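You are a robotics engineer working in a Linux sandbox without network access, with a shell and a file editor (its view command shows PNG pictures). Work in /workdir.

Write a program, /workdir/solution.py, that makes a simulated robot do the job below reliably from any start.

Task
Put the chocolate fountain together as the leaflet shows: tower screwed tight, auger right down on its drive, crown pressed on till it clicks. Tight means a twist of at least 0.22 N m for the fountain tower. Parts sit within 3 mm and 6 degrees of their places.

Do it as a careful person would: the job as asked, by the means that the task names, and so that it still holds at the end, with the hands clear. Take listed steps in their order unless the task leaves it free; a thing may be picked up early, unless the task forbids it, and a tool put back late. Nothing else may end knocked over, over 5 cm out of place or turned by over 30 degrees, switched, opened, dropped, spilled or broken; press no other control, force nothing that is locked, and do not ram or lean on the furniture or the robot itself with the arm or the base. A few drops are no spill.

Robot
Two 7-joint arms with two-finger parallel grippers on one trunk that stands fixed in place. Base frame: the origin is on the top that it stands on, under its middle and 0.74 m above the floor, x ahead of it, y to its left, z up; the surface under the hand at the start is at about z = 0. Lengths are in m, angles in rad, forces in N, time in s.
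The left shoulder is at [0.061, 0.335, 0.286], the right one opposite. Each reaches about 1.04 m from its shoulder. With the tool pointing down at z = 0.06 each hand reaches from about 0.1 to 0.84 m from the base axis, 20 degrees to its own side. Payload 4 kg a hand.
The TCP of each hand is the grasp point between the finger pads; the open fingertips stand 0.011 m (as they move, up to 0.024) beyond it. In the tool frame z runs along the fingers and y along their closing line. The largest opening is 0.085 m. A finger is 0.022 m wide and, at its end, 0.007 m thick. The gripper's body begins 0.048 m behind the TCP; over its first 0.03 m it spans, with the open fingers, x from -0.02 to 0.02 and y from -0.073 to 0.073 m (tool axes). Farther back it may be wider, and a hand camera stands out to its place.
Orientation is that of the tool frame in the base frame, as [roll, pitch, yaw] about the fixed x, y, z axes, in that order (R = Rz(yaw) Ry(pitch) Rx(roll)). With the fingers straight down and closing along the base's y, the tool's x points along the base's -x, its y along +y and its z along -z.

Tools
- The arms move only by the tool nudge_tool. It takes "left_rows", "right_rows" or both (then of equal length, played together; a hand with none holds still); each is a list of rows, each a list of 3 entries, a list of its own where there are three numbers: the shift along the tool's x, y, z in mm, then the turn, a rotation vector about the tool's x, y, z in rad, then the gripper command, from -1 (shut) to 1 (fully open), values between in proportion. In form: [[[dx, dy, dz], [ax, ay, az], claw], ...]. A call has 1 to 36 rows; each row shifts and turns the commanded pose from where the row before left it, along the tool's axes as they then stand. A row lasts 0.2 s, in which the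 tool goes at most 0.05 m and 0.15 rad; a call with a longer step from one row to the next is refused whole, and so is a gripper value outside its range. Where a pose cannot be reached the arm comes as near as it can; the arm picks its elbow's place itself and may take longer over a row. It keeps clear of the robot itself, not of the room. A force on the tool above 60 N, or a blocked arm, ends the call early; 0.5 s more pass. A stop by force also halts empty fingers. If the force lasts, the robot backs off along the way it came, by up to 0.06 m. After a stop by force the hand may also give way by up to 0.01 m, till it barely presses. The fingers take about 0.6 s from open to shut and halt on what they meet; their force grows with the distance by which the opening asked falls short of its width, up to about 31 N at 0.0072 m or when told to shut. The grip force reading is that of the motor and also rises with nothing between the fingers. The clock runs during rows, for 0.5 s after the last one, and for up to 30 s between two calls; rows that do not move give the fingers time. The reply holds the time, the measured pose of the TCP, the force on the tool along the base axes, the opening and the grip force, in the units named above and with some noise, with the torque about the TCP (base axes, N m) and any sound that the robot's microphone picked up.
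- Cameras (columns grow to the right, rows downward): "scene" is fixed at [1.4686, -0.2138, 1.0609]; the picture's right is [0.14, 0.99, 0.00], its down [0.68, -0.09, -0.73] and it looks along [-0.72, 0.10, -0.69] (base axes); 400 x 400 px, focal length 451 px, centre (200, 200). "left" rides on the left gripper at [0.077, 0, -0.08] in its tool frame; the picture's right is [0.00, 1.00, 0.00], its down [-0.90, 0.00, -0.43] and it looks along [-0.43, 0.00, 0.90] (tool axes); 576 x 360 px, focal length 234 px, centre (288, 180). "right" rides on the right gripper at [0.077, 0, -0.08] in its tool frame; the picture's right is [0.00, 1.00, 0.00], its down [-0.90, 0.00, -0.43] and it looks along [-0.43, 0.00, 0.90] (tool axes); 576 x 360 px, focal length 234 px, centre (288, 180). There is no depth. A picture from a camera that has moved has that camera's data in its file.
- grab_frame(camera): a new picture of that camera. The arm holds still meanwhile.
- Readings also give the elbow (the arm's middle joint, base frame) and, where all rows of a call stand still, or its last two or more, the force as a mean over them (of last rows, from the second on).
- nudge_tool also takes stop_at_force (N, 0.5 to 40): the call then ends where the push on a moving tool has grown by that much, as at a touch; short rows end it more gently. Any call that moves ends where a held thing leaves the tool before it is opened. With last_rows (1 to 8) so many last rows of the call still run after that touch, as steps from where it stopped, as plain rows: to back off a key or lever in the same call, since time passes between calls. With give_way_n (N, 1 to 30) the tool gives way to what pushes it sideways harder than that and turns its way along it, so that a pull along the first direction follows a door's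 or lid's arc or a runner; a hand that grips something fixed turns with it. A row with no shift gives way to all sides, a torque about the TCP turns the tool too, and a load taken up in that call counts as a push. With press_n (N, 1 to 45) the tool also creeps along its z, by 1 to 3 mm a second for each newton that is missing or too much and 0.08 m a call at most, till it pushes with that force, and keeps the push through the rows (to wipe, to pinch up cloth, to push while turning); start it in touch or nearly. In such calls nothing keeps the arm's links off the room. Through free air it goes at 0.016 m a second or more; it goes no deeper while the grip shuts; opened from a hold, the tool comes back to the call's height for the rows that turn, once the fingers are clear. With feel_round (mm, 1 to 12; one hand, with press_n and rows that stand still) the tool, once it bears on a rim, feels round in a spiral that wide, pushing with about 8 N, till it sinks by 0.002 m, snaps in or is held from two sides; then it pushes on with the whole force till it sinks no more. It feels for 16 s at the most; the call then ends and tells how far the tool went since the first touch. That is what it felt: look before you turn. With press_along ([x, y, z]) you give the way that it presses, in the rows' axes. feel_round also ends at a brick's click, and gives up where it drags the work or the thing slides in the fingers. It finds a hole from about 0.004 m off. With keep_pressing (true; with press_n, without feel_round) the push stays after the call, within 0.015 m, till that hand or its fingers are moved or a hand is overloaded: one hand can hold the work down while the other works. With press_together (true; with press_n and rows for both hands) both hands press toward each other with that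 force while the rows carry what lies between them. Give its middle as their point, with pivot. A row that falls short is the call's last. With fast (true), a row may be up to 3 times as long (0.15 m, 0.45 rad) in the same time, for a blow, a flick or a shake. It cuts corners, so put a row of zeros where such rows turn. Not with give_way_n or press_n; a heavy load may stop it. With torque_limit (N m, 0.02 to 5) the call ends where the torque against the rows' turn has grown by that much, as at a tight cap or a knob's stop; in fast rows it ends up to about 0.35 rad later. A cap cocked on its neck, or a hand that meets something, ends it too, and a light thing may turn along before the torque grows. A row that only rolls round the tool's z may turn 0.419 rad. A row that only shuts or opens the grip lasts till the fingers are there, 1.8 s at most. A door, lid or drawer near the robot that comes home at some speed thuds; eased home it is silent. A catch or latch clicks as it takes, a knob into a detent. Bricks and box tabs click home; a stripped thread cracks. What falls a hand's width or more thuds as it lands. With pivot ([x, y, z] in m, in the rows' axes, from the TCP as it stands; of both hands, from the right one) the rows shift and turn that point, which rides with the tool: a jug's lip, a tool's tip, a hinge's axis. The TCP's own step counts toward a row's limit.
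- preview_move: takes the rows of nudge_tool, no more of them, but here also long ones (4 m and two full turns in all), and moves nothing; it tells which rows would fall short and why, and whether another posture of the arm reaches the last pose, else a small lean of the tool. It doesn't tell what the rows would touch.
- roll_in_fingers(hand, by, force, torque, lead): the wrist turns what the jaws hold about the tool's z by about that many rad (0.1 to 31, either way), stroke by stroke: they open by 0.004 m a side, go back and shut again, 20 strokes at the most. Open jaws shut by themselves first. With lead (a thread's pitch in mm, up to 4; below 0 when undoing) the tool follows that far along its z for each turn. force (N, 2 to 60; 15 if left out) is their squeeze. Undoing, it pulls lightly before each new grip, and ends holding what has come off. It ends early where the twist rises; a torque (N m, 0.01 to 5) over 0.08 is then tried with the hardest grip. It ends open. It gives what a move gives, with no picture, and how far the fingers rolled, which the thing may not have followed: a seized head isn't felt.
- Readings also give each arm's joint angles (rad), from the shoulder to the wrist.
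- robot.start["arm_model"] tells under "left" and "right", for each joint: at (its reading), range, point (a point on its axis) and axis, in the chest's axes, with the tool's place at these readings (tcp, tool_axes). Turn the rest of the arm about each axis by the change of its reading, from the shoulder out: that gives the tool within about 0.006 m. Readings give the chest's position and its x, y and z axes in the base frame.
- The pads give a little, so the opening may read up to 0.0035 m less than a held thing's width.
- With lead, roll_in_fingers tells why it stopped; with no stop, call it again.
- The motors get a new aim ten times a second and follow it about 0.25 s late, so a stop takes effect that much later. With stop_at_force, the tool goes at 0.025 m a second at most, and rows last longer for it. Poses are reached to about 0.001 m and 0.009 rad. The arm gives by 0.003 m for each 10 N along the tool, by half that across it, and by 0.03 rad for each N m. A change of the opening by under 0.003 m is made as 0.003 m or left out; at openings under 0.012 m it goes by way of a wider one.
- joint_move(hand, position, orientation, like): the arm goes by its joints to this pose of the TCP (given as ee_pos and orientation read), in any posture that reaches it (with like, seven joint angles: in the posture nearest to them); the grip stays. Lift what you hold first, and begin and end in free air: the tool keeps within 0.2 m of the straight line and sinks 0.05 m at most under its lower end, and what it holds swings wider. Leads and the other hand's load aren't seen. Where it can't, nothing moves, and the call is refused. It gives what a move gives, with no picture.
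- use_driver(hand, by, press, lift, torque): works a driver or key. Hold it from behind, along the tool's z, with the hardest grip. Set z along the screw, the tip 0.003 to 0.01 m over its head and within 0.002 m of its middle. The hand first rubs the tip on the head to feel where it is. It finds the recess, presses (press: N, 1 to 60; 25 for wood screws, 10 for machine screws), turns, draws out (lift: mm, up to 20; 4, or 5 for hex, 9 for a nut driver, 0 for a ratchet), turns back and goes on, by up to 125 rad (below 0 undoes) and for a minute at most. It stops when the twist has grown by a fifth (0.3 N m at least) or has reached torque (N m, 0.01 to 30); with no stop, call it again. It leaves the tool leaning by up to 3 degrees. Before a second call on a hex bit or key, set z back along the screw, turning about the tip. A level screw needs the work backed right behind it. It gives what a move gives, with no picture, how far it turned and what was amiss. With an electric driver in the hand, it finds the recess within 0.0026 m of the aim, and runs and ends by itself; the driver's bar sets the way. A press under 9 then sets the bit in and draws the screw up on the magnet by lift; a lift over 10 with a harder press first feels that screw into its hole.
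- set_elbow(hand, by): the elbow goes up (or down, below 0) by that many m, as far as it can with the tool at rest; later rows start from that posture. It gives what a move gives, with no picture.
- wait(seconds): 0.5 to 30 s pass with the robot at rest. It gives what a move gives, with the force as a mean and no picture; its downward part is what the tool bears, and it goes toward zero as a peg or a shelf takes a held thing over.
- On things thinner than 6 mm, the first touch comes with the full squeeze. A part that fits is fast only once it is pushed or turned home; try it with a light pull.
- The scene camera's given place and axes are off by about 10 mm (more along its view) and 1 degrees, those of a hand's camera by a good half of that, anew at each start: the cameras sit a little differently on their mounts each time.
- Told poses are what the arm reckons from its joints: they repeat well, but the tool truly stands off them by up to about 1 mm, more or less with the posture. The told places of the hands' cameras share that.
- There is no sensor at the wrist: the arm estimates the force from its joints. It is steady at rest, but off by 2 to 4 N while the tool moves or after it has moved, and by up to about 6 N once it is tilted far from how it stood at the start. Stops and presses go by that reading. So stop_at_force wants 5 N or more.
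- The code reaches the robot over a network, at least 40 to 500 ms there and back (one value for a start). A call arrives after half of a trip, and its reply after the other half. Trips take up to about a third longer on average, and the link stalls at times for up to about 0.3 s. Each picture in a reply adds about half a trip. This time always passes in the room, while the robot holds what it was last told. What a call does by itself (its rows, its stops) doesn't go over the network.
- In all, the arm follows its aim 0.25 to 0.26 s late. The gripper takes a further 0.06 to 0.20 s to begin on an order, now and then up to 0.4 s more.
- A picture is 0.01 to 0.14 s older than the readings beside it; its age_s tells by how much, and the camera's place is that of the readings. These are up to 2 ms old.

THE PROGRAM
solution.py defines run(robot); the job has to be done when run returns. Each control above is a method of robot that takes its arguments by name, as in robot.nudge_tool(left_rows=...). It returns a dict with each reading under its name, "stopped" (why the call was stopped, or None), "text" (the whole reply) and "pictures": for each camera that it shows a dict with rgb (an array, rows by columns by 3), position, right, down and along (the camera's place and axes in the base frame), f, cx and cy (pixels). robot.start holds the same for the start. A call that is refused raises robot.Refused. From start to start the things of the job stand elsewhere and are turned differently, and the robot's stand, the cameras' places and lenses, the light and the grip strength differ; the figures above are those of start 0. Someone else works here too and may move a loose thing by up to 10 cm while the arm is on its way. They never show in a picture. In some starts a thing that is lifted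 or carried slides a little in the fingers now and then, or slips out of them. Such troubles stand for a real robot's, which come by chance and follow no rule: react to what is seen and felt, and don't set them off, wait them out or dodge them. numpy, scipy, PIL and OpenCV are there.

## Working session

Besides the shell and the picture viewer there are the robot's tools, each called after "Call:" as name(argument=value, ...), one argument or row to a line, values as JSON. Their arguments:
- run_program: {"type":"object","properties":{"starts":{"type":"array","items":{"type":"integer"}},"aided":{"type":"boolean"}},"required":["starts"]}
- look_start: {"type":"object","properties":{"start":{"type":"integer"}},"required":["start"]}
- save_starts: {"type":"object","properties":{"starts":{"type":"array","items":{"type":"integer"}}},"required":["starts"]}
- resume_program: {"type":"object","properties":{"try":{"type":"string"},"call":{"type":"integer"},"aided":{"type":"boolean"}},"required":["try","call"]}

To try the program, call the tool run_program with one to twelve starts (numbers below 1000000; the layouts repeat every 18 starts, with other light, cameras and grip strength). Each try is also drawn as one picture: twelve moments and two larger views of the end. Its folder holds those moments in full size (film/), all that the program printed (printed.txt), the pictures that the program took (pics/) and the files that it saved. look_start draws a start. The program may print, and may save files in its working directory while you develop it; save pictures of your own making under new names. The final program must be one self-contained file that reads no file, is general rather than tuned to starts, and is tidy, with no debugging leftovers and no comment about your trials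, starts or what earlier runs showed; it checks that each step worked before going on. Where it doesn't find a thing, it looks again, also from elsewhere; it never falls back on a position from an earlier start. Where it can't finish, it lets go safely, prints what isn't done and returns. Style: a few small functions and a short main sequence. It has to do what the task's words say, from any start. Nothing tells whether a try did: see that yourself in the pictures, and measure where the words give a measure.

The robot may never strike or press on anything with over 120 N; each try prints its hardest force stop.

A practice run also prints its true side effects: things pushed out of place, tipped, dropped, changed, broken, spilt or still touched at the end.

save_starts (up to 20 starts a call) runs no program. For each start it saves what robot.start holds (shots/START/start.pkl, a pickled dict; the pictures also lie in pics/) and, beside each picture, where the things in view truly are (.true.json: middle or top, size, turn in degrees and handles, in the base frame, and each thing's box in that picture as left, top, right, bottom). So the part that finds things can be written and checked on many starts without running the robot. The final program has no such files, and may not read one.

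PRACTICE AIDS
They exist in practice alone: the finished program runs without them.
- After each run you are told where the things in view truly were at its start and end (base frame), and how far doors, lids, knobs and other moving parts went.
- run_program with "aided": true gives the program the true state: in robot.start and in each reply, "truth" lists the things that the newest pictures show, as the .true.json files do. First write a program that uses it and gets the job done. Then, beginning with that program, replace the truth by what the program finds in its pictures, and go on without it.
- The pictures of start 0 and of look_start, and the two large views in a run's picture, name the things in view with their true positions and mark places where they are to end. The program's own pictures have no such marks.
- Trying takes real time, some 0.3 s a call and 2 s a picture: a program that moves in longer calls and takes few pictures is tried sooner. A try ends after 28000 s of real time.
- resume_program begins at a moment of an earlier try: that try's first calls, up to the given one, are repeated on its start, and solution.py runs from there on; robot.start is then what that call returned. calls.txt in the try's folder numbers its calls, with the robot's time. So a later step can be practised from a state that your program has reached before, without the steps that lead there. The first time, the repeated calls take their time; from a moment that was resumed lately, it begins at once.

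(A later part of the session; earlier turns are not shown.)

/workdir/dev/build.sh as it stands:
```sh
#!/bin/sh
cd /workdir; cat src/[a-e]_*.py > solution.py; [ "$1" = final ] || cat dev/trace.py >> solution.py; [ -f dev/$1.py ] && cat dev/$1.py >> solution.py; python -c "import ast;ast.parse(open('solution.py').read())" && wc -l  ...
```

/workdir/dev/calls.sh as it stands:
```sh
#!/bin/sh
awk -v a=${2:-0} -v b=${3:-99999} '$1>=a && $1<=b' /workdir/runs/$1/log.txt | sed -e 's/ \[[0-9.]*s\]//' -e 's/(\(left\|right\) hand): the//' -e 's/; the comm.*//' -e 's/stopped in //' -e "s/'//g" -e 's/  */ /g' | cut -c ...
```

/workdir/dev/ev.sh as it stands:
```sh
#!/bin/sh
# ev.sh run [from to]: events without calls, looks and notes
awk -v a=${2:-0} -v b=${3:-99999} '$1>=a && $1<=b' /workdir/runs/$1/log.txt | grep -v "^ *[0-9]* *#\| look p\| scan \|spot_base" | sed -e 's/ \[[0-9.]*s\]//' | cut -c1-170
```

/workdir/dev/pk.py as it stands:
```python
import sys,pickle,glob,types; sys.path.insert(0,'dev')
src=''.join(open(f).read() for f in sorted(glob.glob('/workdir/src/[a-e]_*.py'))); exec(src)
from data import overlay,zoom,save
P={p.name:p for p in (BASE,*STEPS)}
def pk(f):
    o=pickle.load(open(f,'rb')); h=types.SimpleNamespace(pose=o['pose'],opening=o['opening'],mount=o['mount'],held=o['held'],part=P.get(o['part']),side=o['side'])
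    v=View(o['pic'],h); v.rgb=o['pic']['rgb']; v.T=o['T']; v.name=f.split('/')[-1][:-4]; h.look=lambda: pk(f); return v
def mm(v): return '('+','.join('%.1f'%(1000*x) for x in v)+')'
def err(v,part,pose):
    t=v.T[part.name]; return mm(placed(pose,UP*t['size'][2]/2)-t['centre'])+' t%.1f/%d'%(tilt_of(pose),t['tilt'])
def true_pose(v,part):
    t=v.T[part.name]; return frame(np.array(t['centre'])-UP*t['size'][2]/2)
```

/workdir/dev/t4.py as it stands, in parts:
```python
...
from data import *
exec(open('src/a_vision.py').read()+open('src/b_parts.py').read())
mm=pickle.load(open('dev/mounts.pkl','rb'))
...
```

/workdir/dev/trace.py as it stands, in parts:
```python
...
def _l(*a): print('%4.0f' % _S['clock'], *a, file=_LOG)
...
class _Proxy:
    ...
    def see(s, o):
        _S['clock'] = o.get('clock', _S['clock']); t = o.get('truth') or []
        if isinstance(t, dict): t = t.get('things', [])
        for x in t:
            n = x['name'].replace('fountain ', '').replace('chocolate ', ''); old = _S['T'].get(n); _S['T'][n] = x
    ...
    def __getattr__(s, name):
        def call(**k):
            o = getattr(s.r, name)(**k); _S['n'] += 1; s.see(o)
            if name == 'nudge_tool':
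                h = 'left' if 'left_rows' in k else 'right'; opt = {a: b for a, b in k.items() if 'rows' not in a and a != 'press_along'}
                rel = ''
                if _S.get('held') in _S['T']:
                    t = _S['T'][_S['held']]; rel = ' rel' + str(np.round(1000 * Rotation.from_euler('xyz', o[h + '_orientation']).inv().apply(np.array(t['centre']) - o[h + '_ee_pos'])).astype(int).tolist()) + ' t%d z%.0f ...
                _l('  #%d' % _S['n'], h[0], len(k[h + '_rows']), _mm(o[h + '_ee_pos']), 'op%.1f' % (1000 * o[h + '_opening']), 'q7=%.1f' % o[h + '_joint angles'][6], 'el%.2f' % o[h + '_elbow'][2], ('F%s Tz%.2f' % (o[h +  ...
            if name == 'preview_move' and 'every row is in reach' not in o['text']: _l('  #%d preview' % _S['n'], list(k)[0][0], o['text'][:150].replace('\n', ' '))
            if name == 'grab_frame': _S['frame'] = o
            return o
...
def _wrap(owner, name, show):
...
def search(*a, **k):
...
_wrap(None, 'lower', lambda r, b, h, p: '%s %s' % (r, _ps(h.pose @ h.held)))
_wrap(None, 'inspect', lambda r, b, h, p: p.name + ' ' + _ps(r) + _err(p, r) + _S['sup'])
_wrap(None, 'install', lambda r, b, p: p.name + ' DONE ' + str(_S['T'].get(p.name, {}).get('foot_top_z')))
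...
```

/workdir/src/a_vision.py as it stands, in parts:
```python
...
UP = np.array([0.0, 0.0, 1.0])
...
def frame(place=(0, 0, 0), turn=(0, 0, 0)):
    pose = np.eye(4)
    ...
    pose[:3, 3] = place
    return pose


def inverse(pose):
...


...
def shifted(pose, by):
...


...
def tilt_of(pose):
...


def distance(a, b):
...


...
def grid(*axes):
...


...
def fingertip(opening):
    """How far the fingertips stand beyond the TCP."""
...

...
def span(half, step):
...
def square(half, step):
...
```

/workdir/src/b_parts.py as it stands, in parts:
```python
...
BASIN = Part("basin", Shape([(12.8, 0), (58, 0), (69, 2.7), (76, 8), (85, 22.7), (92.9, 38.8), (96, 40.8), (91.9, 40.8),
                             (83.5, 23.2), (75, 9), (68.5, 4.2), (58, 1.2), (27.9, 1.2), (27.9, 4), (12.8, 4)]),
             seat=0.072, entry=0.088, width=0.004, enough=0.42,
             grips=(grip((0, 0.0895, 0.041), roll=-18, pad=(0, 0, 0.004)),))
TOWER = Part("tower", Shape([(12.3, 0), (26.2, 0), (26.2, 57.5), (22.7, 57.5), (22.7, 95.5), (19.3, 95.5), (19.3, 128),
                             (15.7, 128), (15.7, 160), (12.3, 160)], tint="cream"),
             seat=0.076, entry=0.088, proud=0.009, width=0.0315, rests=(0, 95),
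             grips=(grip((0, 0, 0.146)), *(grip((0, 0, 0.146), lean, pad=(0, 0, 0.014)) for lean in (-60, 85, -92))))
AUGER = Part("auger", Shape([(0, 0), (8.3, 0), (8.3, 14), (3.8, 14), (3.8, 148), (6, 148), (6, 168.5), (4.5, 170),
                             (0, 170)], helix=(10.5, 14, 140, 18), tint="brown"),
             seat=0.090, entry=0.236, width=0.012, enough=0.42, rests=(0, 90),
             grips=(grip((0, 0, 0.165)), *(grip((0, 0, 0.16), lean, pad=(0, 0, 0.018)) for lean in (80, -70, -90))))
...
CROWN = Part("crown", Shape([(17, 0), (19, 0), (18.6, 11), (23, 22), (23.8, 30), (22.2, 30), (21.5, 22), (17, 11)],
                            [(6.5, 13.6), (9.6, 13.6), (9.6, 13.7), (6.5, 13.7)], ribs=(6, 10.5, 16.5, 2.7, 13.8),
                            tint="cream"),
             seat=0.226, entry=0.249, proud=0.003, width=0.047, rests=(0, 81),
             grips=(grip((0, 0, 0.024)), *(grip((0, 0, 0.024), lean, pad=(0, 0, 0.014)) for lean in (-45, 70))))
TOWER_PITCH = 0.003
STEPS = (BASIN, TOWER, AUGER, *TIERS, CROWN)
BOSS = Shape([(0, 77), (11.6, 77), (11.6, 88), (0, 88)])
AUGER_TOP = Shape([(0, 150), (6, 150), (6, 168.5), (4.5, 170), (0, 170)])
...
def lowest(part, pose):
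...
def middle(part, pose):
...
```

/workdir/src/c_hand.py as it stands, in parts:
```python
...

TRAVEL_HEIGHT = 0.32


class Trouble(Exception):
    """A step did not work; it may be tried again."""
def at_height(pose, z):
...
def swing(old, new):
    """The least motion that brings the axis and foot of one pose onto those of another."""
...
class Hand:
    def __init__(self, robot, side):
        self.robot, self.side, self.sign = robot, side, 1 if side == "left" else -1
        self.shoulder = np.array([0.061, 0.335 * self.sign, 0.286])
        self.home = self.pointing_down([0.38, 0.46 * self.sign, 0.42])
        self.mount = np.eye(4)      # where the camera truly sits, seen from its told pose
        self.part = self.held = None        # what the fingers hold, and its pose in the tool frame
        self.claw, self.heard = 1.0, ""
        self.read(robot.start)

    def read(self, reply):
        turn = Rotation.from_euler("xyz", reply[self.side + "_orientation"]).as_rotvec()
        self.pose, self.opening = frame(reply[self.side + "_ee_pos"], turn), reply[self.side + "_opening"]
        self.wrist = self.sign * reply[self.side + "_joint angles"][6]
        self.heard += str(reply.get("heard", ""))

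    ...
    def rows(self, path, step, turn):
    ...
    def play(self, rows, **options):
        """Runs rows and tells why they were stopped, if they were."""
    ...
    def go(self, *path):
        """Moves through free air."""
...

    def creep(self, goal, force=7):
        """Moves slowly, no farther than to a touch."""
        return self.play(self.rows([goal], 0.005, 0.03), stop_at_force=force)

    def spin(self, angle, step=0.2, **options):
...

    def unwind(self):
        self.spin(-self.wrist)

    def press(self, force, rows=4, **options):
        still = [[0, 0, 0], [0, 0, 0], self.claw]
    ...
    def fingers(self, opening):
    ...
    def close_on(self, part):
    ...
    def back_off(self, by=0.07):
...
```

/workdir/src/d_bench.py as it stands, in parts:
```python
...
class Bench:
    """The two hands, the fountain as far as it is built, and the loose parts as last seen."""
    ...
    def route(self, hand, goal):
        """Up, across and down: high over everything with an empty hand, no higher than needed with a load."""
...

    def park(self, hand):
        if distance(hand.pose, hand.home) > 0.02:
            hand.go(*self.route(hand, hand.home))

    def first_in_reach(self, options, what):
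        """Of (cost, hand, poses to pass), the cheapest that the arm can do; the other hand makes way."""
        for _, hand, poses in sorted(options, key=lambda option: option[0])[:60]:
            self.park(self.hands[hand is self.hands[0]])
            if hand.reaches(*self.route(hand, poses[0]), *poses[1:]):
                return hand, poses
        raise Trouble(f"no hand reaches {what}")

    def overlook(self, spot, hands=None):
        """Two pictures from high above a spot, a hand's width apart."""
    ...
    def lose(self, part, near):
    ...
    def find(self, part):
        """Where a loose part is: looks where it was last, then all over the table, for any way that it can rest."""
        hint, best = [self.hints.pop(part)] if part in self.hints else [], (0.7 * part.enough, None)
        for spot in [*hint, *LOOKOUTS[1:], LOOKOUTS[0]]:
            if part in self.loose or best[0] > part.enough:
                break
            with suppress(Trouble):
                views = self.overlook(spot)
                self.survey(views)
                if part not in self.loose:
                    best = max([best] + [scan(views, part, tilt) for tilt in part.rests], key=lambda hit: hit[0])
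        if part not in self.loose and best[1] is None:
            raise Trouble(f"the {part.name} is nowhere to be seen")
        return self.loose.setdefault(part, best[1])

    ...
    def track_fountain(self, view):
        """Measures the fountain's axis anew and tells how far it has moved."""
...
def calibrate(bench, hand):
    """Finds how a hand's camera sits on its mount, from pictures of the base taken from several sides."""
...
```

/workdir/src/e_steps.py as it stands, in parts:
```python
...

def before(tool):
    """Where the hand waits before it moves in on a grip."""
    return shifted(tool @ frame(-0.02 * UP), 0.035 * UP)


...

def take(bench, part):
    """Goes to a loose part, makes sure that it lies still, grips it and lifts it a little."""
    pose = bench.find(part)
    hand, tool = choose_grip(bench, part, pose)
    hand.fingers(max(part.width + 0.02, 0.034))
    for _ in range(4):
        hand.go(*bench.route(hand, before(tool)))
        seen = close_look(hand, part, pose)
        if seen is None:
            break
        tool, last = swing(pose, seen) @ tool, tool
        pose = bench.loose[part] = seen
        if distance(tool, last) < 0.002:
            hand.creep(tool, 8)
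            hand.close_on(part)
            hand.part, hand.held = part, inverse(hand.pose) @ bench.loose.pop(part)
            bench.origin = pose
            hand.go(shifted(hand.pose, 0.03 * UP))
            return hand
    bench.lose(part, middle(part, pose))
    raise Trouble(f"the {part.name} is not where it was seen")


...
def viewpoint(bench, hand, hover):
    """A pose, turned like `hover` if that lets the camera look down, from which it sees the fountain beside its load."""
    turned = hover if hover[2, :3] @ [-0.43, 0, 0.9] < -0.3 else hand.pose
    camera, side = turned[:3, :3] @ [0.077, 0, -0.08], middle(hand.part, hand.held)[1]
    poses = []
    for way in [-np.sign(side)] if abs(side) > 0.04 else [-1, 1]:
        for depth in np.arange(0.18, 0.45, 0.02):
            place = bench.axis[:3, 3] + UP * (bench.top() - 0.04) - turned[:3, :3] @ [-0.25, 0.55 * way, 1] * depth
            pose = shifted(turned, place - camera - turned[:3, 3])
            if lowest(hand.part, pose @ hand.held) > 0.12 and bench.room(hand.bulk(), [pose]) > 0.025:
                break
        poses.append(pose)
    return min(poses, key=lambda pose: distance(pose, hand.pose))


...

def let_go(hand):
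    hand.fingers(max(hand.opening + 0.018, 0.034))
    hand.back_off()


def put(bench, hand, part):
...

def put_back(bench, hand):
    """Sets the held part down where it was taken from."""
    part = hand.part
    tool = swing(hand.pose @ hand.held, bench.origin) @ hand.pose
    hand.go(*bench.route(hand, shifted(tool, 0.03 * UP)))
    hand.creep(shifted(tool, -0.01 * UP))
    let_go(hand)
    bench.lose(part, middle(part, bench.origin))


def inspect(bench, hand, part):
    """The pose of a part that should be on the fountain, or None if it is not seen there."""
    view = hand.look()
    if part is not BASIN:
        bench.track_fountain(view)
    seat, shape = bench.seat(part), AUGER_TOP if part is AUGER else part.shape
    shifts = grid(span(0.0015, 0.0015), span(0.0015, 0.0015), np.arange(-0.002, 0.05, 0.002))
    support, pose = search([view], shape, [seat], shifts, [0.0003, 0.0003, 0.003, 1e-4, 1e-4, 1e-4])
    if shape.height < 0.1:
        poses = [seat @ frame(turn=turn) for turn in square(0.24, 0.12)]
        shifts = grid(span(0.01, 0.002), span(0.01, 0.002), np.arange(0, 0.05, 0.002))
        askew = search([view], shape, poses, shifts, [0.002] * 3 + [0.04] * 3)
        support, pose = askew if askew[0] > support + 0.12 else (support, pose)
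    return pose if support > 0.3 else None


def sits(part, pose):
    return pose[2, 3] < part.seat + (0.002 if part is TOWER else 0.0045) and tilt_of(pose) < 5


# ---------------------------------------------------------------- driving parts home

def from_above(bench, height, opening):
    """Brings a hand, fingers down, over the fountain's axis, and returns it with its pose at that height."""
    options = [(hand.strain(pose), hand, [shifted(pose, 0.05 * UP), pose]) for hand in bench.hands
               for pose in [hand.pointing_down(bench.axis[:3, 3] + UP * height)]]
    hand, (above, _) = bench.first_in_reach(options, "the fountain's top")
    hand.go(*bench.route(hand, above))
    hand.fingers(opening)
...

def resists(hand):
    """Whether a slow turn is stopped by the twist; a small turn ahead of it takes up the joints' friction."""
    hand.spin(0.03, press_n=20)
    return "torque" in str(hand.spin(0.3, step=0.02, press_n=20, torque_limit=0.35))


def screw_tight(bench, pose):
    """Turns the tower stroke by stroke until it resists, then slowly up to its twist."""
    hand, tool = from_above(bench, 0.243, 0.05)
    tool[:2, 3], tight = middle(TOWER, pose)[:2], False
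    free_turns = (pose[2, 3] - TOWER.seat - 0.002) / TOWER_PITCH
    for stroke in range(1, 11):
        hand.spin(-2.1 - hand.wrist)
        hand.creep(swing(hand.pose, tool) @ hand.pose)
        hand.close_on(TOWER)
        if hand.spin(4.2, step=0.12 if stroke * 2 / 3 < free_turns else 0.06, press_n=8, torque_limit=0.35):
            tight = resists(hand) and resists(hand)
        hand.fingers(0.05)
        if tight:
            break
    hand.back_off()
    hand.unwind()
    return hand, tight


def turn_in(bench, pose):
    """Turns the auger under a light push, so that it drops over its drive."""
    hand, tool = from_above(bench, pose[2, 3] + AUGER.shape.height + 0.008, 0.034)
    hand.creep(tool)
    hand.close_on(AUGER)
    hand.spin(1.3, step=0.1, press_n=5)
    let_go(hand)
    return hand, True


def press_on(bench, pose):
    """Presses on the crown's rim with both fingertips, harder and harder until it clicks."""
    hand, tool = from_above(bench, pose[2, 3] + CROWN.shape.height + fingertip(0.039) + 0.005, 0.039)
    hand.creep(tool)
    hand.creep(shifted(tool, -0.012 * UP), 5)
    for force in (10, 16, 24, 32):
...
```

```bash
cd /workdir; dev/ev.sh 016_start13 150 330 | head -30; dev/calls.sh 016_start13 225 345 200 | cut -c1-200
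```

```text
 168 choose_grip tower right lean 0 x-head 111
 175 close_look (124.1,34.7,8.0) t0.0 ERR(1.1,-0.3,0.0) tt0 0.72 0.47 0.73
 184 measure_held (1.0,-0.2,157.6) ax(-0.3,0.5,-100.0) ERR(1.0,-0.3,-0.4) tt0 0.47 0.73 0.71
 184 track_fountain moved 0.1 (428.4,-99.9) ERR(1.4,-0.9,-0.5) tt0 0.73 0.71 0.72
 187 measure_held (1.2,-0.3,157.6) ax(-0.5,0.5,-100.0) ERR(0.9,-0.4,-0.2) tt0 0.71 0.72 0.73
 192 lower True (428.1,-100.3,84.7) t0.2
 194 track_fountain moved 0.8 (429.1,-99.5) ERR(2.1,-0.5,-0.5) tt0 0.72 0.73 0.62
 194 inspect tower (428.1,-99.5,85.5) t0.0 ERR(1.1,-0.5,0.5) tt0 0.73 0.62 0.80
 198 track_fountain moved 0.2 (429.3,-99.6) ERR(2.3,-0.6,-0.5) tt0 0.62 0.80 0.54
 232 #134 r 36 (428.0,-99.0,241.7) op32.1 q7=-2.1 el0.68 F[-4.6, 0.9, 7.2] Tz0.00 {press_n: 8, torque_limit: 0.35} rel[0, 0, 81] t0 z81 
 234 #135 r 1 (427.9,-99.1,241.7) op50.4 q7=-2.1 el0.68 rel[0, 0, 81] t0 z81 
 238 #136 r 21 (428.3,-99.4,237.5) op50.4 q7=1.7 el0.66 
 239 #137 r 2 (428.7,-99.2,243.2) op50.4 q7=1.7 el0.66 F[0.0, 3.3, -2.7] Tz0.10 {stop_at_force: 7} 
 240 #138 r 1 (428.4,-99.6,243.1) op32.1 q7=1.7 el0.66 
 248 #139 r 36 (427.9,-98.8,241.0) op32.1 q7=-2.1 el0.68 F[-2.7, 1.5, 8.7] Tz0.16 {press_n: 8, torque_limit: 0.35} rel[1, 0, 82] t0 z79 
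 250 #140 r 1 (427.9,-98.8,241.0) op50.4 q7=-2.1 el0.68 rel[1, 0, 82] t0 z79 
 254 #141 r 21 (427.9,-99.0,236.6) op50.4 q7=1.7 el0.66 
 255 #142 r 2 (427.8,-99.6,243.4) op50.4 q7=1.7 el0.67 F[1.4, 2.2, -1.2] Tz0.08 {stop_at_force: 7} 
 257 #143 r 1 (428.8,-99.7,243.1) op32.1 q7=1.7 el0.67 
 266 #144 r 36 (427.0,-99.8,242.0) op32.1 q7=-0.2 el0.68 F[-4.5, 0.5, 8.2] Tz0.20 {press_n: 8, torque_limit: 0.35} rel[1, 0, 84] t0 z78 
 274 #145 r 35 (427.9,-98.5,241.0) op32.1 q7=-2.1 el0.68 F[-4.0, 1.7, 6.2] Tz0.11 {press_n: 8, torque_limit: 0.35} rel[1, 0, 84] t0 z77 
 275 #146 r 1 (427.8,-98.5,241.0) op50.4 q7=-2.1 el0.68 rel[1, 0, 84] t0 z77 
 280 #147 r 21 (428.4,-100.4,236.9) op50.4 q7=1.7 el0.67 
 281 #148 r 2 (428.4,-98.4,242.8) op50.4 q7=1.7 el0.67 F[0.2, 2.7, -1.3] Tz0.06 {stop_at_force: 7} 
 282 #149 r 1 (428.0,-99.5,242.8) op32.1 q7=1.7 el0.67 
 290 #150 r 36 (427.7,-99.4,241.7) op32.1 q7=-0.2 el0.68 F[-3.0, -0.9, 8.4] Tz0.18 {press_n: 8, torque_limit: 0.35} rel[0, 0, 86] t0 z76 
 292 #151 r 35 (429.0,-99.0,240.6) op30.8 q7=-0.5 el0.68 F[-1.8, 3.3, 0.6] Tz-0.25 {press_n: 8, torque_limit: 0.35} rel[-1, 0, 85] t0 z76 STOP row 8 torque grew by the amount asked
 293 #152 r 1 (429.0,-99.0,240.6) op30.8 q7=-0.5 el0.68 F[-3.3, 0.6, 12.5] Tz0.59 {press_n: 20} rel[-1, 0, 85] t0 z76 
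 298 #153 r 16 (430.8,-99.9,237.0) op32.1 q7=-0.8 el0.68 F[-2.6, -4.1, 18.3] Tz0.44 {press_n: 20, torque_limit: 0.35} rel[-4, 0, 81] t0 z76 
 299 #154 r 1 (430.8,-100.0,236.9) op50.4 q7=-0.8 el0.68 rel[-4, 0, 81] t0 z76 
 303 #155 r 15 (429.3,-99.2,226.9) op50.4 q7=1.8 el0.66 
 304 #156 r 4 (428.6,-99.7,242.6) op50.4 q7=1.8 el0.66 F[-1.8, 2.0, -2.9] Tz0.16 {stop_at_force: 7} 
 306 #157 r 1 (428.2,-99.5,242.3) op31.2 q7=1.8 el0.66 
 307 #158 r 36 (428.4,-99.5,242.3) op31.2 q7=1.8 el0.66 F[0.8, 2.2, -1.3] Tz0.03 {press_n: 8, torque_limit: 0.35} rel[1, 0, 86] t0 z76 STOP row 2 torque grew by the amount asked
 308 #159 r 1 (428.4,-99.5,242.3) op31.2 q7=1.8 el0.66 F[-1.1, -0.3, 11.0] Tz0.82 {press_n: 20} rel[1, 1, 86] t0 z76 
 312 #160 r 16 (428.3,-99.7,237.6) op32.1 q7=1.5 el0.67 F[-3.6, -1.9, 18.0] Tz0.41 {press_n: 20, torque_limit: 0.35} rel[2, 0, 82] t0 z76 
 314 #161 r 1 (428.4,-99.5,236.8) op50.0 q7=1.5 el0.67 rel[1, 0, 81] t0 z76 
 315 #162 r 3 (428.3,-99.6,226.7) op50.0 q7=2.0 el0.66 
 317 #163 r 4 (427.7,-99.4,243.3) op50.0 q7=2.0 el0.66 F[-0.7, 1.4, -1.3] Tz0.10 {stop_at_force: 7} 
 318 #164 r 1 (428.0,-99.2,243.5) op32.1 q7=2.0 el0.66 
 319 #165 r 36 (428.4,-99.4,243.4) op32.1 q7=2.0 el0.66 F[-0.9, 0.8, -2.8] Tz-0.31 {press_n: 8, torque_limit: 0.35} rel[1, 0, 87] t0 z76 STOP row 2 torque grew by the amount asked
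 320 #166 r 1 (428.4,-99.4,243.4) op32.1 q7=2.0 el0.66 F[-2.8, -2.6, 9.0] Tz0.42 {press_n: 20} rel[1, 0, 87] t0 z76 
 323 #167 r 16 (428.8,-99.6,240.0) op31.2 q7=1.8 el0.66 F[1.4, 1.5, 1.3] Tz0.07 {press_n: 20, torque_limit: 0.35} rel[2, 0, 84] t0 z76 STOP row 14 torque grew by the amount asked
 324 #168 r 1 (428.8,-99.6,240.0) op31.2 q7=1.8 el0.66 F[-0.3, -1.6, 14.5] Tz0.82 {press_n: 20} rel[2, 0, 84] t0 z76 
 328 #169 r 16 (429.0,-100.6,236.1) op32.1 q7=1.5 el0.67 F[-4.8, -3.2, 17.1] Tz0.25 {press_n: 20, torque_limit: 0.35} rel[3, 0, 80] t0 z76 
 329 #170 r 1 (428.9,-100.7,236.1) op50.0 q7=1.5 el0.67 rel[3, 0, 80] t0 z76 
 330 #171 r 3 (428.8,-99.5,228.0) op50.0 q7=2.0 el0.66 
 332 #172 r 4 (428.7,-99.2,242.8) op50.0 q7=2.0 el0.66 F[-0.2, 2.9, -1.4] Tz0.02 {stop_at_force: 7} 
 334 #173 r 1 (428.6,-99.3,242.5) op32.1 q7=2.0 el0.66 
 336 #174 r 36 (427.9,-99.4,241.4) op30.8 q7=1.8 el0.67 F[0.0, 3.1, 0.3] Tz0.07 {press_n: 8, torque_limit: 0.35} rel[1, 0, 85] t0 z76 STOP row 6 torque grew by the amount asked
 336 #175 r 1 (428.0,-99.4,241.4) op30.8 q7=1.8 el0.66 F[-3.1, 0.4, 12.3] Tz0.85 {press_n: 20} rel[1, 0, 85] t0 z76 
 340 #176 r 16 (428.6,-100.1,237.3) op32.1 q7=1.5 el0.67 F[-2.4, -1.3, 18.2] Tz0.54 {press_n: 20, torque_limit: 0.35} rel[3, 0, 81] t0 z76 
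 342 #177 r 1 (428.5,-100.1,237.3) op50.4 q7=1.5 el0.67 rel[3, 0, 81] t0 z76 
 343 #178 r 3 (428.6,-99.8,227.8) op50.4 q7=2.0 el0.66 
 345 #179 r 4 (428.2,-99.3,243.3) op50.4 q7=2.0 el0.66 F[-0.8, 3.1, -2.0] Tz0.00 {stop_at_force: 7} 
```

```bash
cd /workdir; for r in 015_start5 015_start28 015_start33 015_start32 015_start20; do echo == $r; grep -n "torque_limit" runs/$r/log.txt | sed -e 's/ \[[0-9.]*s\]//' -e 's/(\(left\|right\) hand): the//' -e 's/; the comm.*//' -e 's/stopped in //' -e "s/'//g" -e 's/  */ /g' -e 's/press_n/p/' -e 's/torque_limit/tl/' -e 's/([0-9.,-]*) op/op/' -e 's/rel\[[^]]*\]//'| cut -c1-170; done
```

```text
== 015_start5
129: 183 #90 r 36 op31.9 q7=-2.2 el0.67 F[0.1, -1.0, 6.5] Tz0.20 {p: 8, tl: 0.25}  t0 z83 
134: 195 #95 r 36 op31.2 q7=0.6 el0.57 F[-1.1, -2.2, 0.2] Tz-0.08 {p: 8, tl: 0.25}  t0 z83 STOP row 7 torque grew by the amount asked
135: 201 #96 r 21 op31.2 q7=0.3 el0.59 F[-3.5, -4.5, 20.1] Tz0.11 {p: 20, tl: 0.36}  t0 z83 
140: 215 #101 r 36 op31.2 q7=0.3 el0.60 F[-0.7, -0.6, -0.2] Tz-0.12 {p: 8, tl: 0.25}  t0 z82 STOP row 18 torque grew by the amount asked
141: 221 #102 r 21 op31.2 q7=-0.0 el0.62 F[-2.9, -4.6, 19.7] Tz-0.04 {p: 20, tl: 0.36}  t0 z81 
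146: 230 #107 r 36 op31.9 q7=1.8 el0.52 F[0.0, 1.0, 0.3] Tz-0.11 {p: 8, tl: 0.25}  t0 z81 STOP row 4 torque grew by the amount asked
147: 235 #108 r 21 op31.9 q7=1.4 el0.55 F[-2.9, -3.1, 20.5] Tz-0.09 {p: 20, tl: 0.36}  t0 z81 
152: 244 #113 r 36 op31.2 q7=2.1 el0.51 F[0.6, -1.9, -1.5] Tz-0.24 {p: 8, tl: 0.25}  t0 z81 STOP row 4 torque grew by the amount asked
153: 246 #114 r 21 op31.2 q7=2.0 el0.51 F[-0.8, -1.1, -0.4] Tz0.14 {p: 20, tl: 0.36}  t0 z81 STOP row 4 torque grew by the amount asked
167: 266 #126 r 36 op31.9 q7=1.5 el0.62 F[-0.6, -1.2, 0.8] Tz-0.07 {p: 8, tl: 0.25}  t0 z81 STOP row 3 torque grew by the amount asked
168: 273 #127 r 21 op31.9 q7=1.2 el0.64 F[-3.6, -4.0, 18.0] Tz0.14 {p: 20, tl: 0.36}  t0 z81 
173: 290 #132 r 36 op31.5 q7=0.2 el0.64 F[-0.2, -1.6, 7.0] Tz0.06 {p: 8, tl: 0.25}  t0 z80 
174: 298 #133 r 35 op31.5 q7=-1.6 el0.67 F[-0.9, -2.4, 6.6] Tz0.20 {p: 8, tl: 0.25}  t0 z79 
179: 310 #138 r 36 op31.2 q7=1.3 el0.59 F[-0.3, -1.5, -0.6] Tz-0.09 {p: 8, tl: 0.25}  t0 z79 STOP row 9 torque grew by the amount asked
180: 315 #139 r 21 op31.2 q7=1.0 el0.61 F[-2.1, -5.0, 19.1] Tz-0.30 {p: 20, tl: 0.36}  t0 z78 
185: 332 #144 r 36 op31.9 q7=0.3 el0.63 F[-0.9, -2.0, 7.7] Tz-0.11 {p: 8, tl: 0.25}  t0 z77 
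186: 342 #145 r 35 op31.9 q7=-1.5 el0.67 F[-2.3, -2.1, 7.1] Tz0.10 {p: 8, tl: 0.25}  t0 z76 
191: 353 #150 r 36 op31.2 q7=1.6 el0.53 F[-1.2, -0.2, -0.5] Tz-0.13 {p: 8, tl: 0.25}  t0 z76 STOP row 3 torque grew by the amount asked
192: 360 #151 r 21 op31.2 q7=1.2 el0.56 F[-2.9, -4.1, 21.3] Tz-0.15 {p: 20, tl: 0.36}  t0 z76 
197: 368 #156 r 36 op30.8 q7=2.0 el0.51 F[-1.3, -1.2, -0.9] Tz-0.48 {p: 8, tl: 0.25}  t0 z76 STOP row 5 torque grew by the amount asked
198: 370 #157 r 21 op30.8 q7=2.0 el0.51 F[-1.8, -0.2, -0.7] Tz-0.29 {p: 20, tl: 0.36}  t0 z76 STOP row 3 torque grew by the amount asked
== 015_start28
129: 163 #92 r 36 op30.7 q7=0.7 el0.66 F[-0.4, -1.0, 0.2] Tz0.13 {p: 8, tl: 0.25}  t0 z85 STOP row 10 torque grew by the amount asked
130: 168 #93 r 21 op30.7 q7=0.4 el0.66 F[-2.5, -4.0, 18.7] Tz0.15 {p: 20, tl: 0.36}  t0 z84 
135: 183 #98 r 36 op31.8 q7=-2.1 el0.65 F[-0.4, -5.9, 8.4] Tz-0.04 {p: 8, tl: 0.25}  t0 z82 
140: 202 #103 r 36 op30.7 q7=-1.9 el0.65 F[-2.0, -4.6, 7.7] Tz0.13 {p: 8, tl: 0.25}  t0 z80 
145: 221 #108 r 36 op30.7 q7=-0.1 el0.63 F[-1.2, -3.1, 7.2] Tz0.07 {p: 8, tl: 0.25}  t0 z79 
146: 231 #109 r 35 op30.7 q7=-1.8 el0.65 F[0.0, -2.1, 0.8] Tz0.18 {p: 8, tl: 0.25}  t0 z78 STOP row 34 torque grew by the amount asked
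147: 236 #110 r 21 op30.7 q7=-2.1 el0.65 F[-4.3, -4.1, 20.0] Tz0.16 {p: 20, tl: 0.36}  t0 z78 
152: 253 #115 r 36 op31.8 q7=-0.2 el0.62 F[-2.6, -4.0, 5.4] Tz0.08 {p: 8, tl: 0.25}  t0 z77 
153: 262 #116 r 35 op31.8 q7=-2.0 el0.65 F[-3.2, -4.8, 9.8] Tz-0.04 {p: 8, tl: 0.25}  t0 z76 
158: 275 #121 r 36 op30.7 q7=1.0 el0.59 F[-2.1, -1.0, -0.4] Tz-0.12 {p: 8, tl: 0.25}  t0 z76 STOP row 16 torque grew by the amount asked
159: 276 #122 r 21 op30.7 q7=1.0 el0.59 F[-1.7, -1.5, 0.2] Tz0.17 {p: 20, tl: 0.36}  t0 z76 STOP row 3 torque grew by the amount asked
== 015_start33
146: 177 #101 r 36 op32.0 q7=-2.0 el0.63 F[-3.3, -3.5, 8.8] Tz-0.04 {p: 8, tl: 0.25}  t0 z83 
151: 193 #106 r 36 op30.8 q7=-2.4 el0.65 F[-2.5, -4.3, 7.6] Tz-0.04 {p: 8, tl: 0.25}  t0 z81 
156: 211 #111 r 36 op31.3 q7=-1.9 el0.65 F[-2.5, -1.9, 5.8] Tz0.00 {p: 8, tl: 0.25}  t0 z79 
161: 229 #116 r 36 op30.8 q7=-0.1 el0.61 F[-1.7, -4.3, 6.7] Tz0.06 {p: 8, tl: 0.25}  t0 z78 
162: 237 #117 r 35 op30.8 q7=-1.9 el0.65 F[-2.9, -4.4, 7.3] Tz0.04 {p: 8, tl: 0.25}  t0 z77 
167: 253 #122 r 36 op31.3 q7=-0.1 el0.62 F[-0.7, -3.3, 6.8] Tz-0.05 {p: 8, tl: 0.25}  t0 z76 
168: 254 #123 r 35 op30.8 q7=-0.2 el0.62 F[-0.4, -1.1, 2.4] Tz-0.20 {p: 8, tl: 0.25}  t0 z76 STOP row 4 torque grew by the amount asked
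169: 256 #124 r 21 op30.8 q7=-0.2 el0.62 F[-1.0, 0.4, 1.5] Tz0.04 {p: 20, tl: 0.36}  t0 z76 STOP row 4 torque grew by the amount asked
== 015_start32
131: 153 #92 r 36 op30.9 q7=-2.1 el0.68 F[-3.4, -1.4, 6.0] Tz0.14 {p: 8, tl: 0.25}  t0 z83 
136: 162 #97 r 36 op32.1 q7=0.9 el0.61 F[-2.0, 2.5, 1.5] Tz0.00 {p: 8, tl: 0.25}  t0 z83 STOP row 4 torque grew by the amount asked
137: 169 #98 r 21 op32.1 q7=0.6 el0.63 F[-2.4, -2.9, 19.5] Tz0.04 {p: 20, tl: 0.36}  t0 z83 
142: 186 #103 r 36 op31.5 q7=-1.5 el0.69 F[-2.2, 1.4, 7.3] Tz0.09 {p: 8, tl: 0.25}  t0 z81 
147: 201 #108 r 36 op31.2 q7=-0.1 el0.65 F[-4.8, -3.5, 8.8] Tz0.02 {p: 8, tl: 0.25}  t0 z80 
148: 213 #109 r 35 op31.2 q7=-1.9 el0.69 F[-4.5, -1.5, 8.0] Tz0.22 {p: 8, tl: 0.25}  t0 z79 
153: 231 #114 r 36 op31.2 q7=-0.2 el0.65 F[-1.6, 3.1, 7.6] Tz0.21 {p: 8, tl: 0.25}  t0 z78 
154: 238 #115 r 35 op31.2 q7=-1.9 el0.68 F[-4.3, 0.5, 8.6] Tz0.22 {p: 8, tl: 0.25}  t0 z77 
159: 253 #120 r 36 op30.9 q7=0.4 el0.63 F[-1.4, 1.5, 0.7] Tz-0.08 {p: 8, tl: 0.25}  t0 z76 STOP row 26 torque grew by the amount asked
160: 254 #121 r 21 op30.9 q7=0.4 el0.63 F[-2.2, 1.5, 0.6] Tz0.01 {p: 20, tl: 0.36}  t0 z76 STOP row 3 torque grew by the amount asked
== 015_start20
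136: 153 #98 r 36 op31.9 q7=-1.8 el0.69 F[-4.1, -1.6, 8.3] Tz0.13 {p: 8, tl: 0.25}  t0 z83 
141: 168 #103 r 36 op31.9 q7=-1.9 el0.69 F[-2.4, 0.3, 6.7] Tz0.04 {p: 8, tl: 0.25}  t0 z81 
146: 184 #108 r 36 op31.9 q7=-1.9 el0.69 F[-0.7, -2.6, 8.1] Tz0.24 {p: 8, tl: 0.25}  t0 z79 
151: 200 #113 r 36 op31.9 q7=-1.9 el0.69 F[-3.7, -0.9, 9.2] Tz0.08 {p: 8, tl: 0.25}  t0 z77 
156: 216 #118 r 36 op31.9 q7=-0.2 el0.64 F[-2.2, -3.5, 10.9] Tz-0.02 {p: 8, tl: 0.25}  t0 z76 
157: 217 #119 r 35 op31.9 q7=-0.3 el0.64 F[-0.2, -0.9, -1.1] Tz-0.20 {p: 8, tl: 0.25}  t0 z76 STOP row 3 torque grew by the amount asked
158: 218 #120 r 21 op31.9 q7=-0.3 el0.64 F[0.5, -1.5, -0.2] Tz-0.05 {p: 20, tl: 0.36}  t0 z76 STOP row 3 torque grew by the amount asked
```

```bash
cd /workdir; cp -r src src_v016; python - <<'E'
import re
def sub(path, old, new):
    s=open(path).read(); assert s.count(old)==1, (path, old, s.count(old)); open(path,'w').write(s.replace(old,new))
c='src/c_hand.py'
sub(c,'TRAVEL_HEIGHT = 0.32\n','TRAVEL_HEIGHT = 0.32\nPLAIN_POSTURE = [-0.3, 0.25, 0, 1.2, 0, 1.7, 0]\n')
sub(c,'[0.38, 0.46 * self.sign, 0.42]','[0.44, 0.46 * self.sign, 0.42]')
sub(c,'''        self.wrist = self.sign * reply[self.side + "_joint angles"][6]
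''','''        self.wrist, self.twist = self.sign * reply[self.side + "_joint angles"][6], reply[self.side + "_torque"][2]
''')
sub(c,'''    def creep(self''','''    def go_home(self):
        """Rises, then goes out of the way by its joints, which puts the arm back into its plain posture."""
        self.play(self.rows([at_height(self.pose, self.home[2, 3])], 0.04, 0.13))
        angles = Rotation.from_matrix(self.home[:3, :3]).as_euler("xyz")
        try:
            self.read(self.robot.joint_move(hand=self.side, position=self.home[:3, 3].tolist(),
                                            orientation=angles.tolist(), like=PLAIN_POSTURE))
        except self.robot.Refused:
            self.go(self.home)

    def park(self):
        if distance(self.pose, self.home) > 0.02:
            self.go_home()

    def creep(self''')
sub(c,'''    def unwind(self):
        self.spin(-self.wrist)

''','')
d='src/d_bench.py'
sub(d,'''    def park(self, hand):
        if distance(hand.pose, hand.home) > 0.02:
            hand.go(*self.route(hand, hand.home))

''','')
sub(d,'''            self.park(self.hands[hand is self.hands[0]])
''','''            self.hands[hand is self.hands[0]].park()
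''')
e='src/e_steps.py'
s=open(e).read()
a=s.index('def put_back'); b=s.index('def sits')
s=s[:a]+'''def put_back(bench, hand):
    """Sets the held part down where it was taken from or, if it can't get there, right below the hand."""
    part = hand.part
    with suppress(Trouble):
        hand.go(*bench.route(hand, shifted(swing(hand.pose @ hand.held, bench.origin) @ hand.pose, 0.03 * UP)))
    with suppress(Trouble):
        hand.creep(shifted(hand.pose, -UP * (lowest(part, hand.pose @ hand.held) + 0.005)))
    bench.lose(part, middle(part, hand.pose @ hand.held))
    let_go(hand)


def on_fountain(bench, view, part):
    """The pose of a part on the fountain, or None if the picture does not show it there."""
    if part is not BASIN:
        bench.track_fountain(view)
    seat, shape = bench.seat(part), AUGER_TOP if part is AUGER else part.shape
    shifts = grid(span(0.0015, 0.0015), span(0.0015, 0.0015), np.arange(-0.002, 0.05, 0.002))
    support, pose = search([view], shape, [seat], shifts, [0.0003, 0.0003, 0.003, 1e-4, 1e-4, 1e-4])
    if shape.height < 0.1:
        poses = [seat @ frame(turn=turn) for turn in square(0.24, 0.12)]
        shifts = grid(span(0.01, 0.002), span(0.01, 0.002), np.arange(0, 0.05, 0.002))
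        askew = search([view], shape, poses, shifts, [0.002] * 3 + [0.04] * 3)
        support, pose = askew if askew[0] > support + 0.12 else (support, pose)
    return pose if support > 0.3 else None


def inspect(bench, part):
    """Looks for a part on the fountain: with a hand that is close by and looks down, and then from above."""
    looks = [hand.look for hand in bench.hands if distance(hand.pose, bench.seat(part)) < 0.3 and looks_down(hand.pose)]
    for look in [*looks, lambda: bench.overlook(bench.axis[:2, 3])[0]]:
        with suppress(Trouble):
            pose = on_fountain(bench, look(), part)
            if pose is not None:
                return pose
    return None


'''+s[b:]
s=s.replace('''def before(tool):''','''def looks_down(tool):
    return tool[2, :3] @ [-0.43, 0, 0.9] < -0.3


def before(tool):''')
s=s.replace('turned = hover if hover[2, :3] @ [-0.43, 0, 0.9] < -0.3 else hand.pose','turned = hover if looks_down(hover) else hand.pose')
s=s.replace('''            hand.part, hand.held = part, inverse(hand.pose) @ bench.loose.pop(part)
''','''            hand.part, hand.held, hand.heard = part, inverse(hand.pose) @ bench.loose.pop(part), ""
''')
s=s.replace('''def take(bench, part):
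    """Goes to a loose part, makes sure that it lies still, grips it and lifts it a little."""
    pose = bench.find(part)
''','''def take(bench, part):
    """Goes to a loose part, makes sure that it lies still, grips it and lifts it a little."""
    pose = bench.loose[part]
''')
s=s.replace('''    bench.lose(part, middle(part, pose))
    raise Trouble(f"the {part.name} is not where''','''    raise Trouble(f"the {part.name} is not where''')
s=s.replace('''            let_go(hand)
            return
        hand.creep''','''            let_go(hand)
            bench.lose(part, bench.axis[:3, 3])
            return
        hand.creep''')
a=s.index('def resists')
s=s[:a]+'''def resists(hand):
    """Turns on in small steps; tells whether the twist gets so far over the one asked for that no noise explains it."""
    for _ in range(8):
        hand.spin(0.015, press_n=20)
        if hand.twist > 2 * TIGHT:
            return True
    return False


def screw_tight(bench, pose):
    """Turns the tower stroke by stroke until it resists, then slowly up to its twist."""
    hand, tool = from_above(bench, 0.243, 0.05)
    tool[:2, 3], tight = middle(TOWER, pose)[:2], False
    free_turns = (pose[2, 3] - TOWER.seat - 0.002) / TOWER_PITCH
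    for stroke in range(1, 9):
        hand.spin(-2.1 - hand.wrist)
        hand.creep(swing(hand.pose, tool) @ hand.pose)
        hand.close_on(TOWER)
        if hand.spin(4.2, step=0.12 if stroke * 2 / 3 < free_turns else 0.06, press_n=8, torque_limit=0.35):
            tight = resists(hand)
        hand.fingers(0.05)
        if tight:
            break
    hand.back_off()
    hand.spin(-hand.wrist)
    return tight


def turn_in(bench, pose):
    """Turns the auger under a light push, so that it drops over its drive."""
    hand, tool = from_above(bench, pose[2, 3] + AUGER.shape.height + 0.008, 0.034)
    hand.creep(tool)
    hand.close_on(AUGER)
    hand.spin(1.3, step=0.1, press_n=5)
    let_go(hand)
    return True


def press_on(bench, pose):
    """Presses on the crown's rim with both fingertips, harder and harder until it clicks."""
    hand, tool = from_above(bench, pose[2, 3] + CROWN.shape.height + fingertip(0.039) + 0.005, 0.039)
    hand.creep(tool)
    hand.creep(shifted(tool, -0.012 * UP), 5)
    for force in (10, 16, 24, 32):
        if "snap" not in hand.heard:
            hand.press(force, rows=6)
    hand.back_off(0.05)
    return True


DRIVE_HOME = {TOWER: screw_tight, AUGER: turn_in, CROWN: press_on}


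# ---------------------------------------------------------------- the job

def recover(bench, part):
    """After a step that did not work: notes where the part may be, and frees and withdraws the hands."""
    busy = max(bench.hands, key=lambda hand: distance(hand.pose, hand.home))
    bench.lose(part, middle(part, bench.loose[part]) if part in bench.loose else busy.pose[:3, 3])
    for hand in bench.hands:
        with suppress(Trouble):
            if hand.part:
                put_back(bench, hand)
        with suppress(Trouble):
            hand.park()


def attempt(bench, part, pose):
    """Fetches a loose part, or drives home one that is on the fountain at a pose; tells whether it should be fast."""
    try:
        if pose is not None:
            return DRIVE_HOME[part](bench, pose)
        put(bench, take(bench, part), part)
    except Trouble as trouble:
        print(trouble)
        recover(bench, part)
    return part not in (TOWER, CROWN)


def install(bench, part):
    """Puts a part on the fountain, drives it home if it needs that, and checks that it sits."""
    pose = None
    for _ in range(8):
        if pose is None:
            bench.find(part)
        fast = attempt(bench, part, pose)
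        pose = inspect(bench, part) if np.linalg.norm(bench.hints[part] - bench.axis[:2, 3]) < 0.12 else None
        if pose is not None and fast and sits(part, pose):
            bench.built.append(part)
            return
        if pose is not None and (part not in DRIVE_HOME or tilt_of(pose) > 12):
            bench.loose[part], pose = pose, None
    raise Trouble(f"the {part.name} could not be put in its place")


def run(robot):
    bench = Bench(robot)
    try:
        for hand in bench.hands:
            hand.go_home()
        for hand in reversed(bench.hands):
            calibrate(bench, hand)
        for part in STEPS:
            install(bench, part)
        print("The fountain is put together.")
    except (Trouble, robot.Refused) as trouble:
        print(f"Stopped: {trouble}. Not done:", ", ".join(part.name for part in STEPS if part not in bench.built))
    for hand in bench.hands:
        with suppress(Trouble, robot.Refused):
            if hand.part:
                put_back(bench, hand)
            hand.park()
'''
open(e,'w').write(s)
sub('src/b_parts.py','TOWER_PITCH = 0.003\n','TOWER_PITCH, TIGHT = 0.003, 0.22\n')
sub(d,'hint, best = [self.hints.pop(part)] if part in self.hints else [], (0.7 * part.enough, None)','hint, best = [self.hints[part]] if part in self.hints else [], (0.7 * part.enough, None)')
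t='dev/trace.py'
sub(t,"_wrap(None, 'inspect', lambda r, b, h, p:","_wrap(None, 'on_fountain', lambda r, b, h, p:")
sub(t,"'q7=%.1f' % o[h + '_joint angles'][6],","'q1=%.1f q7=%.1f' % (o[h + '_joint angles'][0], o[h + '_joint angles'][6]),")
sub(t,"            if name == 'grab_frame'","            if name == 'joint_move': _l('  #%d' % _S['n'], 'joint_move', k['hand'], o[k['hand'] + '_joint angles'], o['stopped'] or '')\n            if name == 'grab_frame'")
sub(t,"            o = getattr(s.r, name)(**k); _S['n'] += 1; s.see(o)\n","            try: o = getattr(s.r, name)(**k)\n            except s.Refused as e: _l('REFUSED', name, str(e)[:200]); raise\n            _S['n'] += 1; s.see(o)\n")
E
grep -n "park\|unwind" src/*.py; dev/build.sh
```

```text
src/c_hand.py:118:    def park(self):
src/d_bench.py:44:            self.hands[hand is self.hands[0]].park()
src/e_steps.py:287:            hand.park()
src/e_steps.py:334:            hand.park()
1169 solution.py
```

```bash
cd /workdir; python - <<'E'
def sub(path, old, new):
    s=open(path).read(); assert s.count(old)==1, (path, old, s.count(old)); open(path,'w').write(s.replace(old,new))
e='src/e_steps.py'
s=open(e).read()
a=s.index('def recover'); b=s.index('def install')
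s=s[:a]+'''def withdraw(bench):
    """Frees the hands and takes them out of the way."""
    for hand in bench.hands:
        with suppress(Trouble, hand.robot.Refused):
            if hand.part:
                put_back(bench, hand)
            if hand.claw == -1:
                let_go(hand)
        with suppress(Trouble, hand.robot.Refused):
            hand.park()


def attempt(bench, part, pose):
    """Fetches a loose part, or drives home one that is on the fountain at a pose; tells whether it should be fast."""
    try:
        if pose is not None:
            return DRIVE_HOME[part](bench, pose)
        put(bench, take(bench, part), part)
    except Trouble as trouble:
        print(trouble)
        if pose is None:
            busy = max(bench.hands, key=lambda hand: distance(hand.pose, hand.home))
            bench.lose(part, middle(part, bench.loose[part]) if part in bench.loose else busy.pose[:3, 3])
        withdraw(bench)
    return part not in (TOWER, CROWN)


'''+s[b:]
a=s.index('''    for hand in bench.hands:
        with suppress(Trouble, robot.Refused):''')
s=s[:a]+'    withdraw(bench)\n'
s=s.replace('''    bench.lose(part, middle(part, hand.pose @ hand.held))
    let_go(hand)
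''','''    bench.lose(part, middle(part, hand.pose @ hand.held))
''')
s=s.replace('"""Sets the held part down where it was taken from or','"""Brings the held part down where it was taken from or')
open(e,'w').write(s)
E
dev/build.sh; cat dev/t10.py
```

```text
1167 solution.py
exec(open('dev/pk.py').read())
for run in sorted(glob.glob('runs/01[45]*')):
    L=[l.split() for l in open(run+'/log.txt')]; pic=None; out=[]
    for l in L:
        if len(l)>2 and l[1]=='look': pic=l[2]
        if len(l)>2 and l[1]=='inspect' and l[2] in sys.argv[1:]:
            v=pk(run+'/'+pic+'.pkl'); part=[p for p in STEPS if p.name.startswith(l[2])][0]
            b=types.SimpleNamespace(axis=frame(np.array(v.T['base']['centre'])*[1,1,0]),built=[BASE,*STEPS[:STEPS.index(part)]]); B=Bench.__new__(Bench); B.__dict__.update(b.__dict__)
            S=[]; _s=globals().get('_s',search)
            def search(*a,**k):
                r=_s(*a,**k); S.append('%.2f'%r[0]); return r
            p=inspect(B,v.hand,part)
            out.append('%s %s %s z%.1f/%.0f t%.0f'%(pic,l[2][:2],'/'.join(S[-2:]),1000*(p[2,3]-part.seat),1000*(v.T[part.name]['centre'][2]-v.T[part.name]['size'][2]/2-part.seat),tilt_of(p)) if p is not None else pic+' None'+str(S))
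    print(run[5:],' | '.join(out),flush=True)
```

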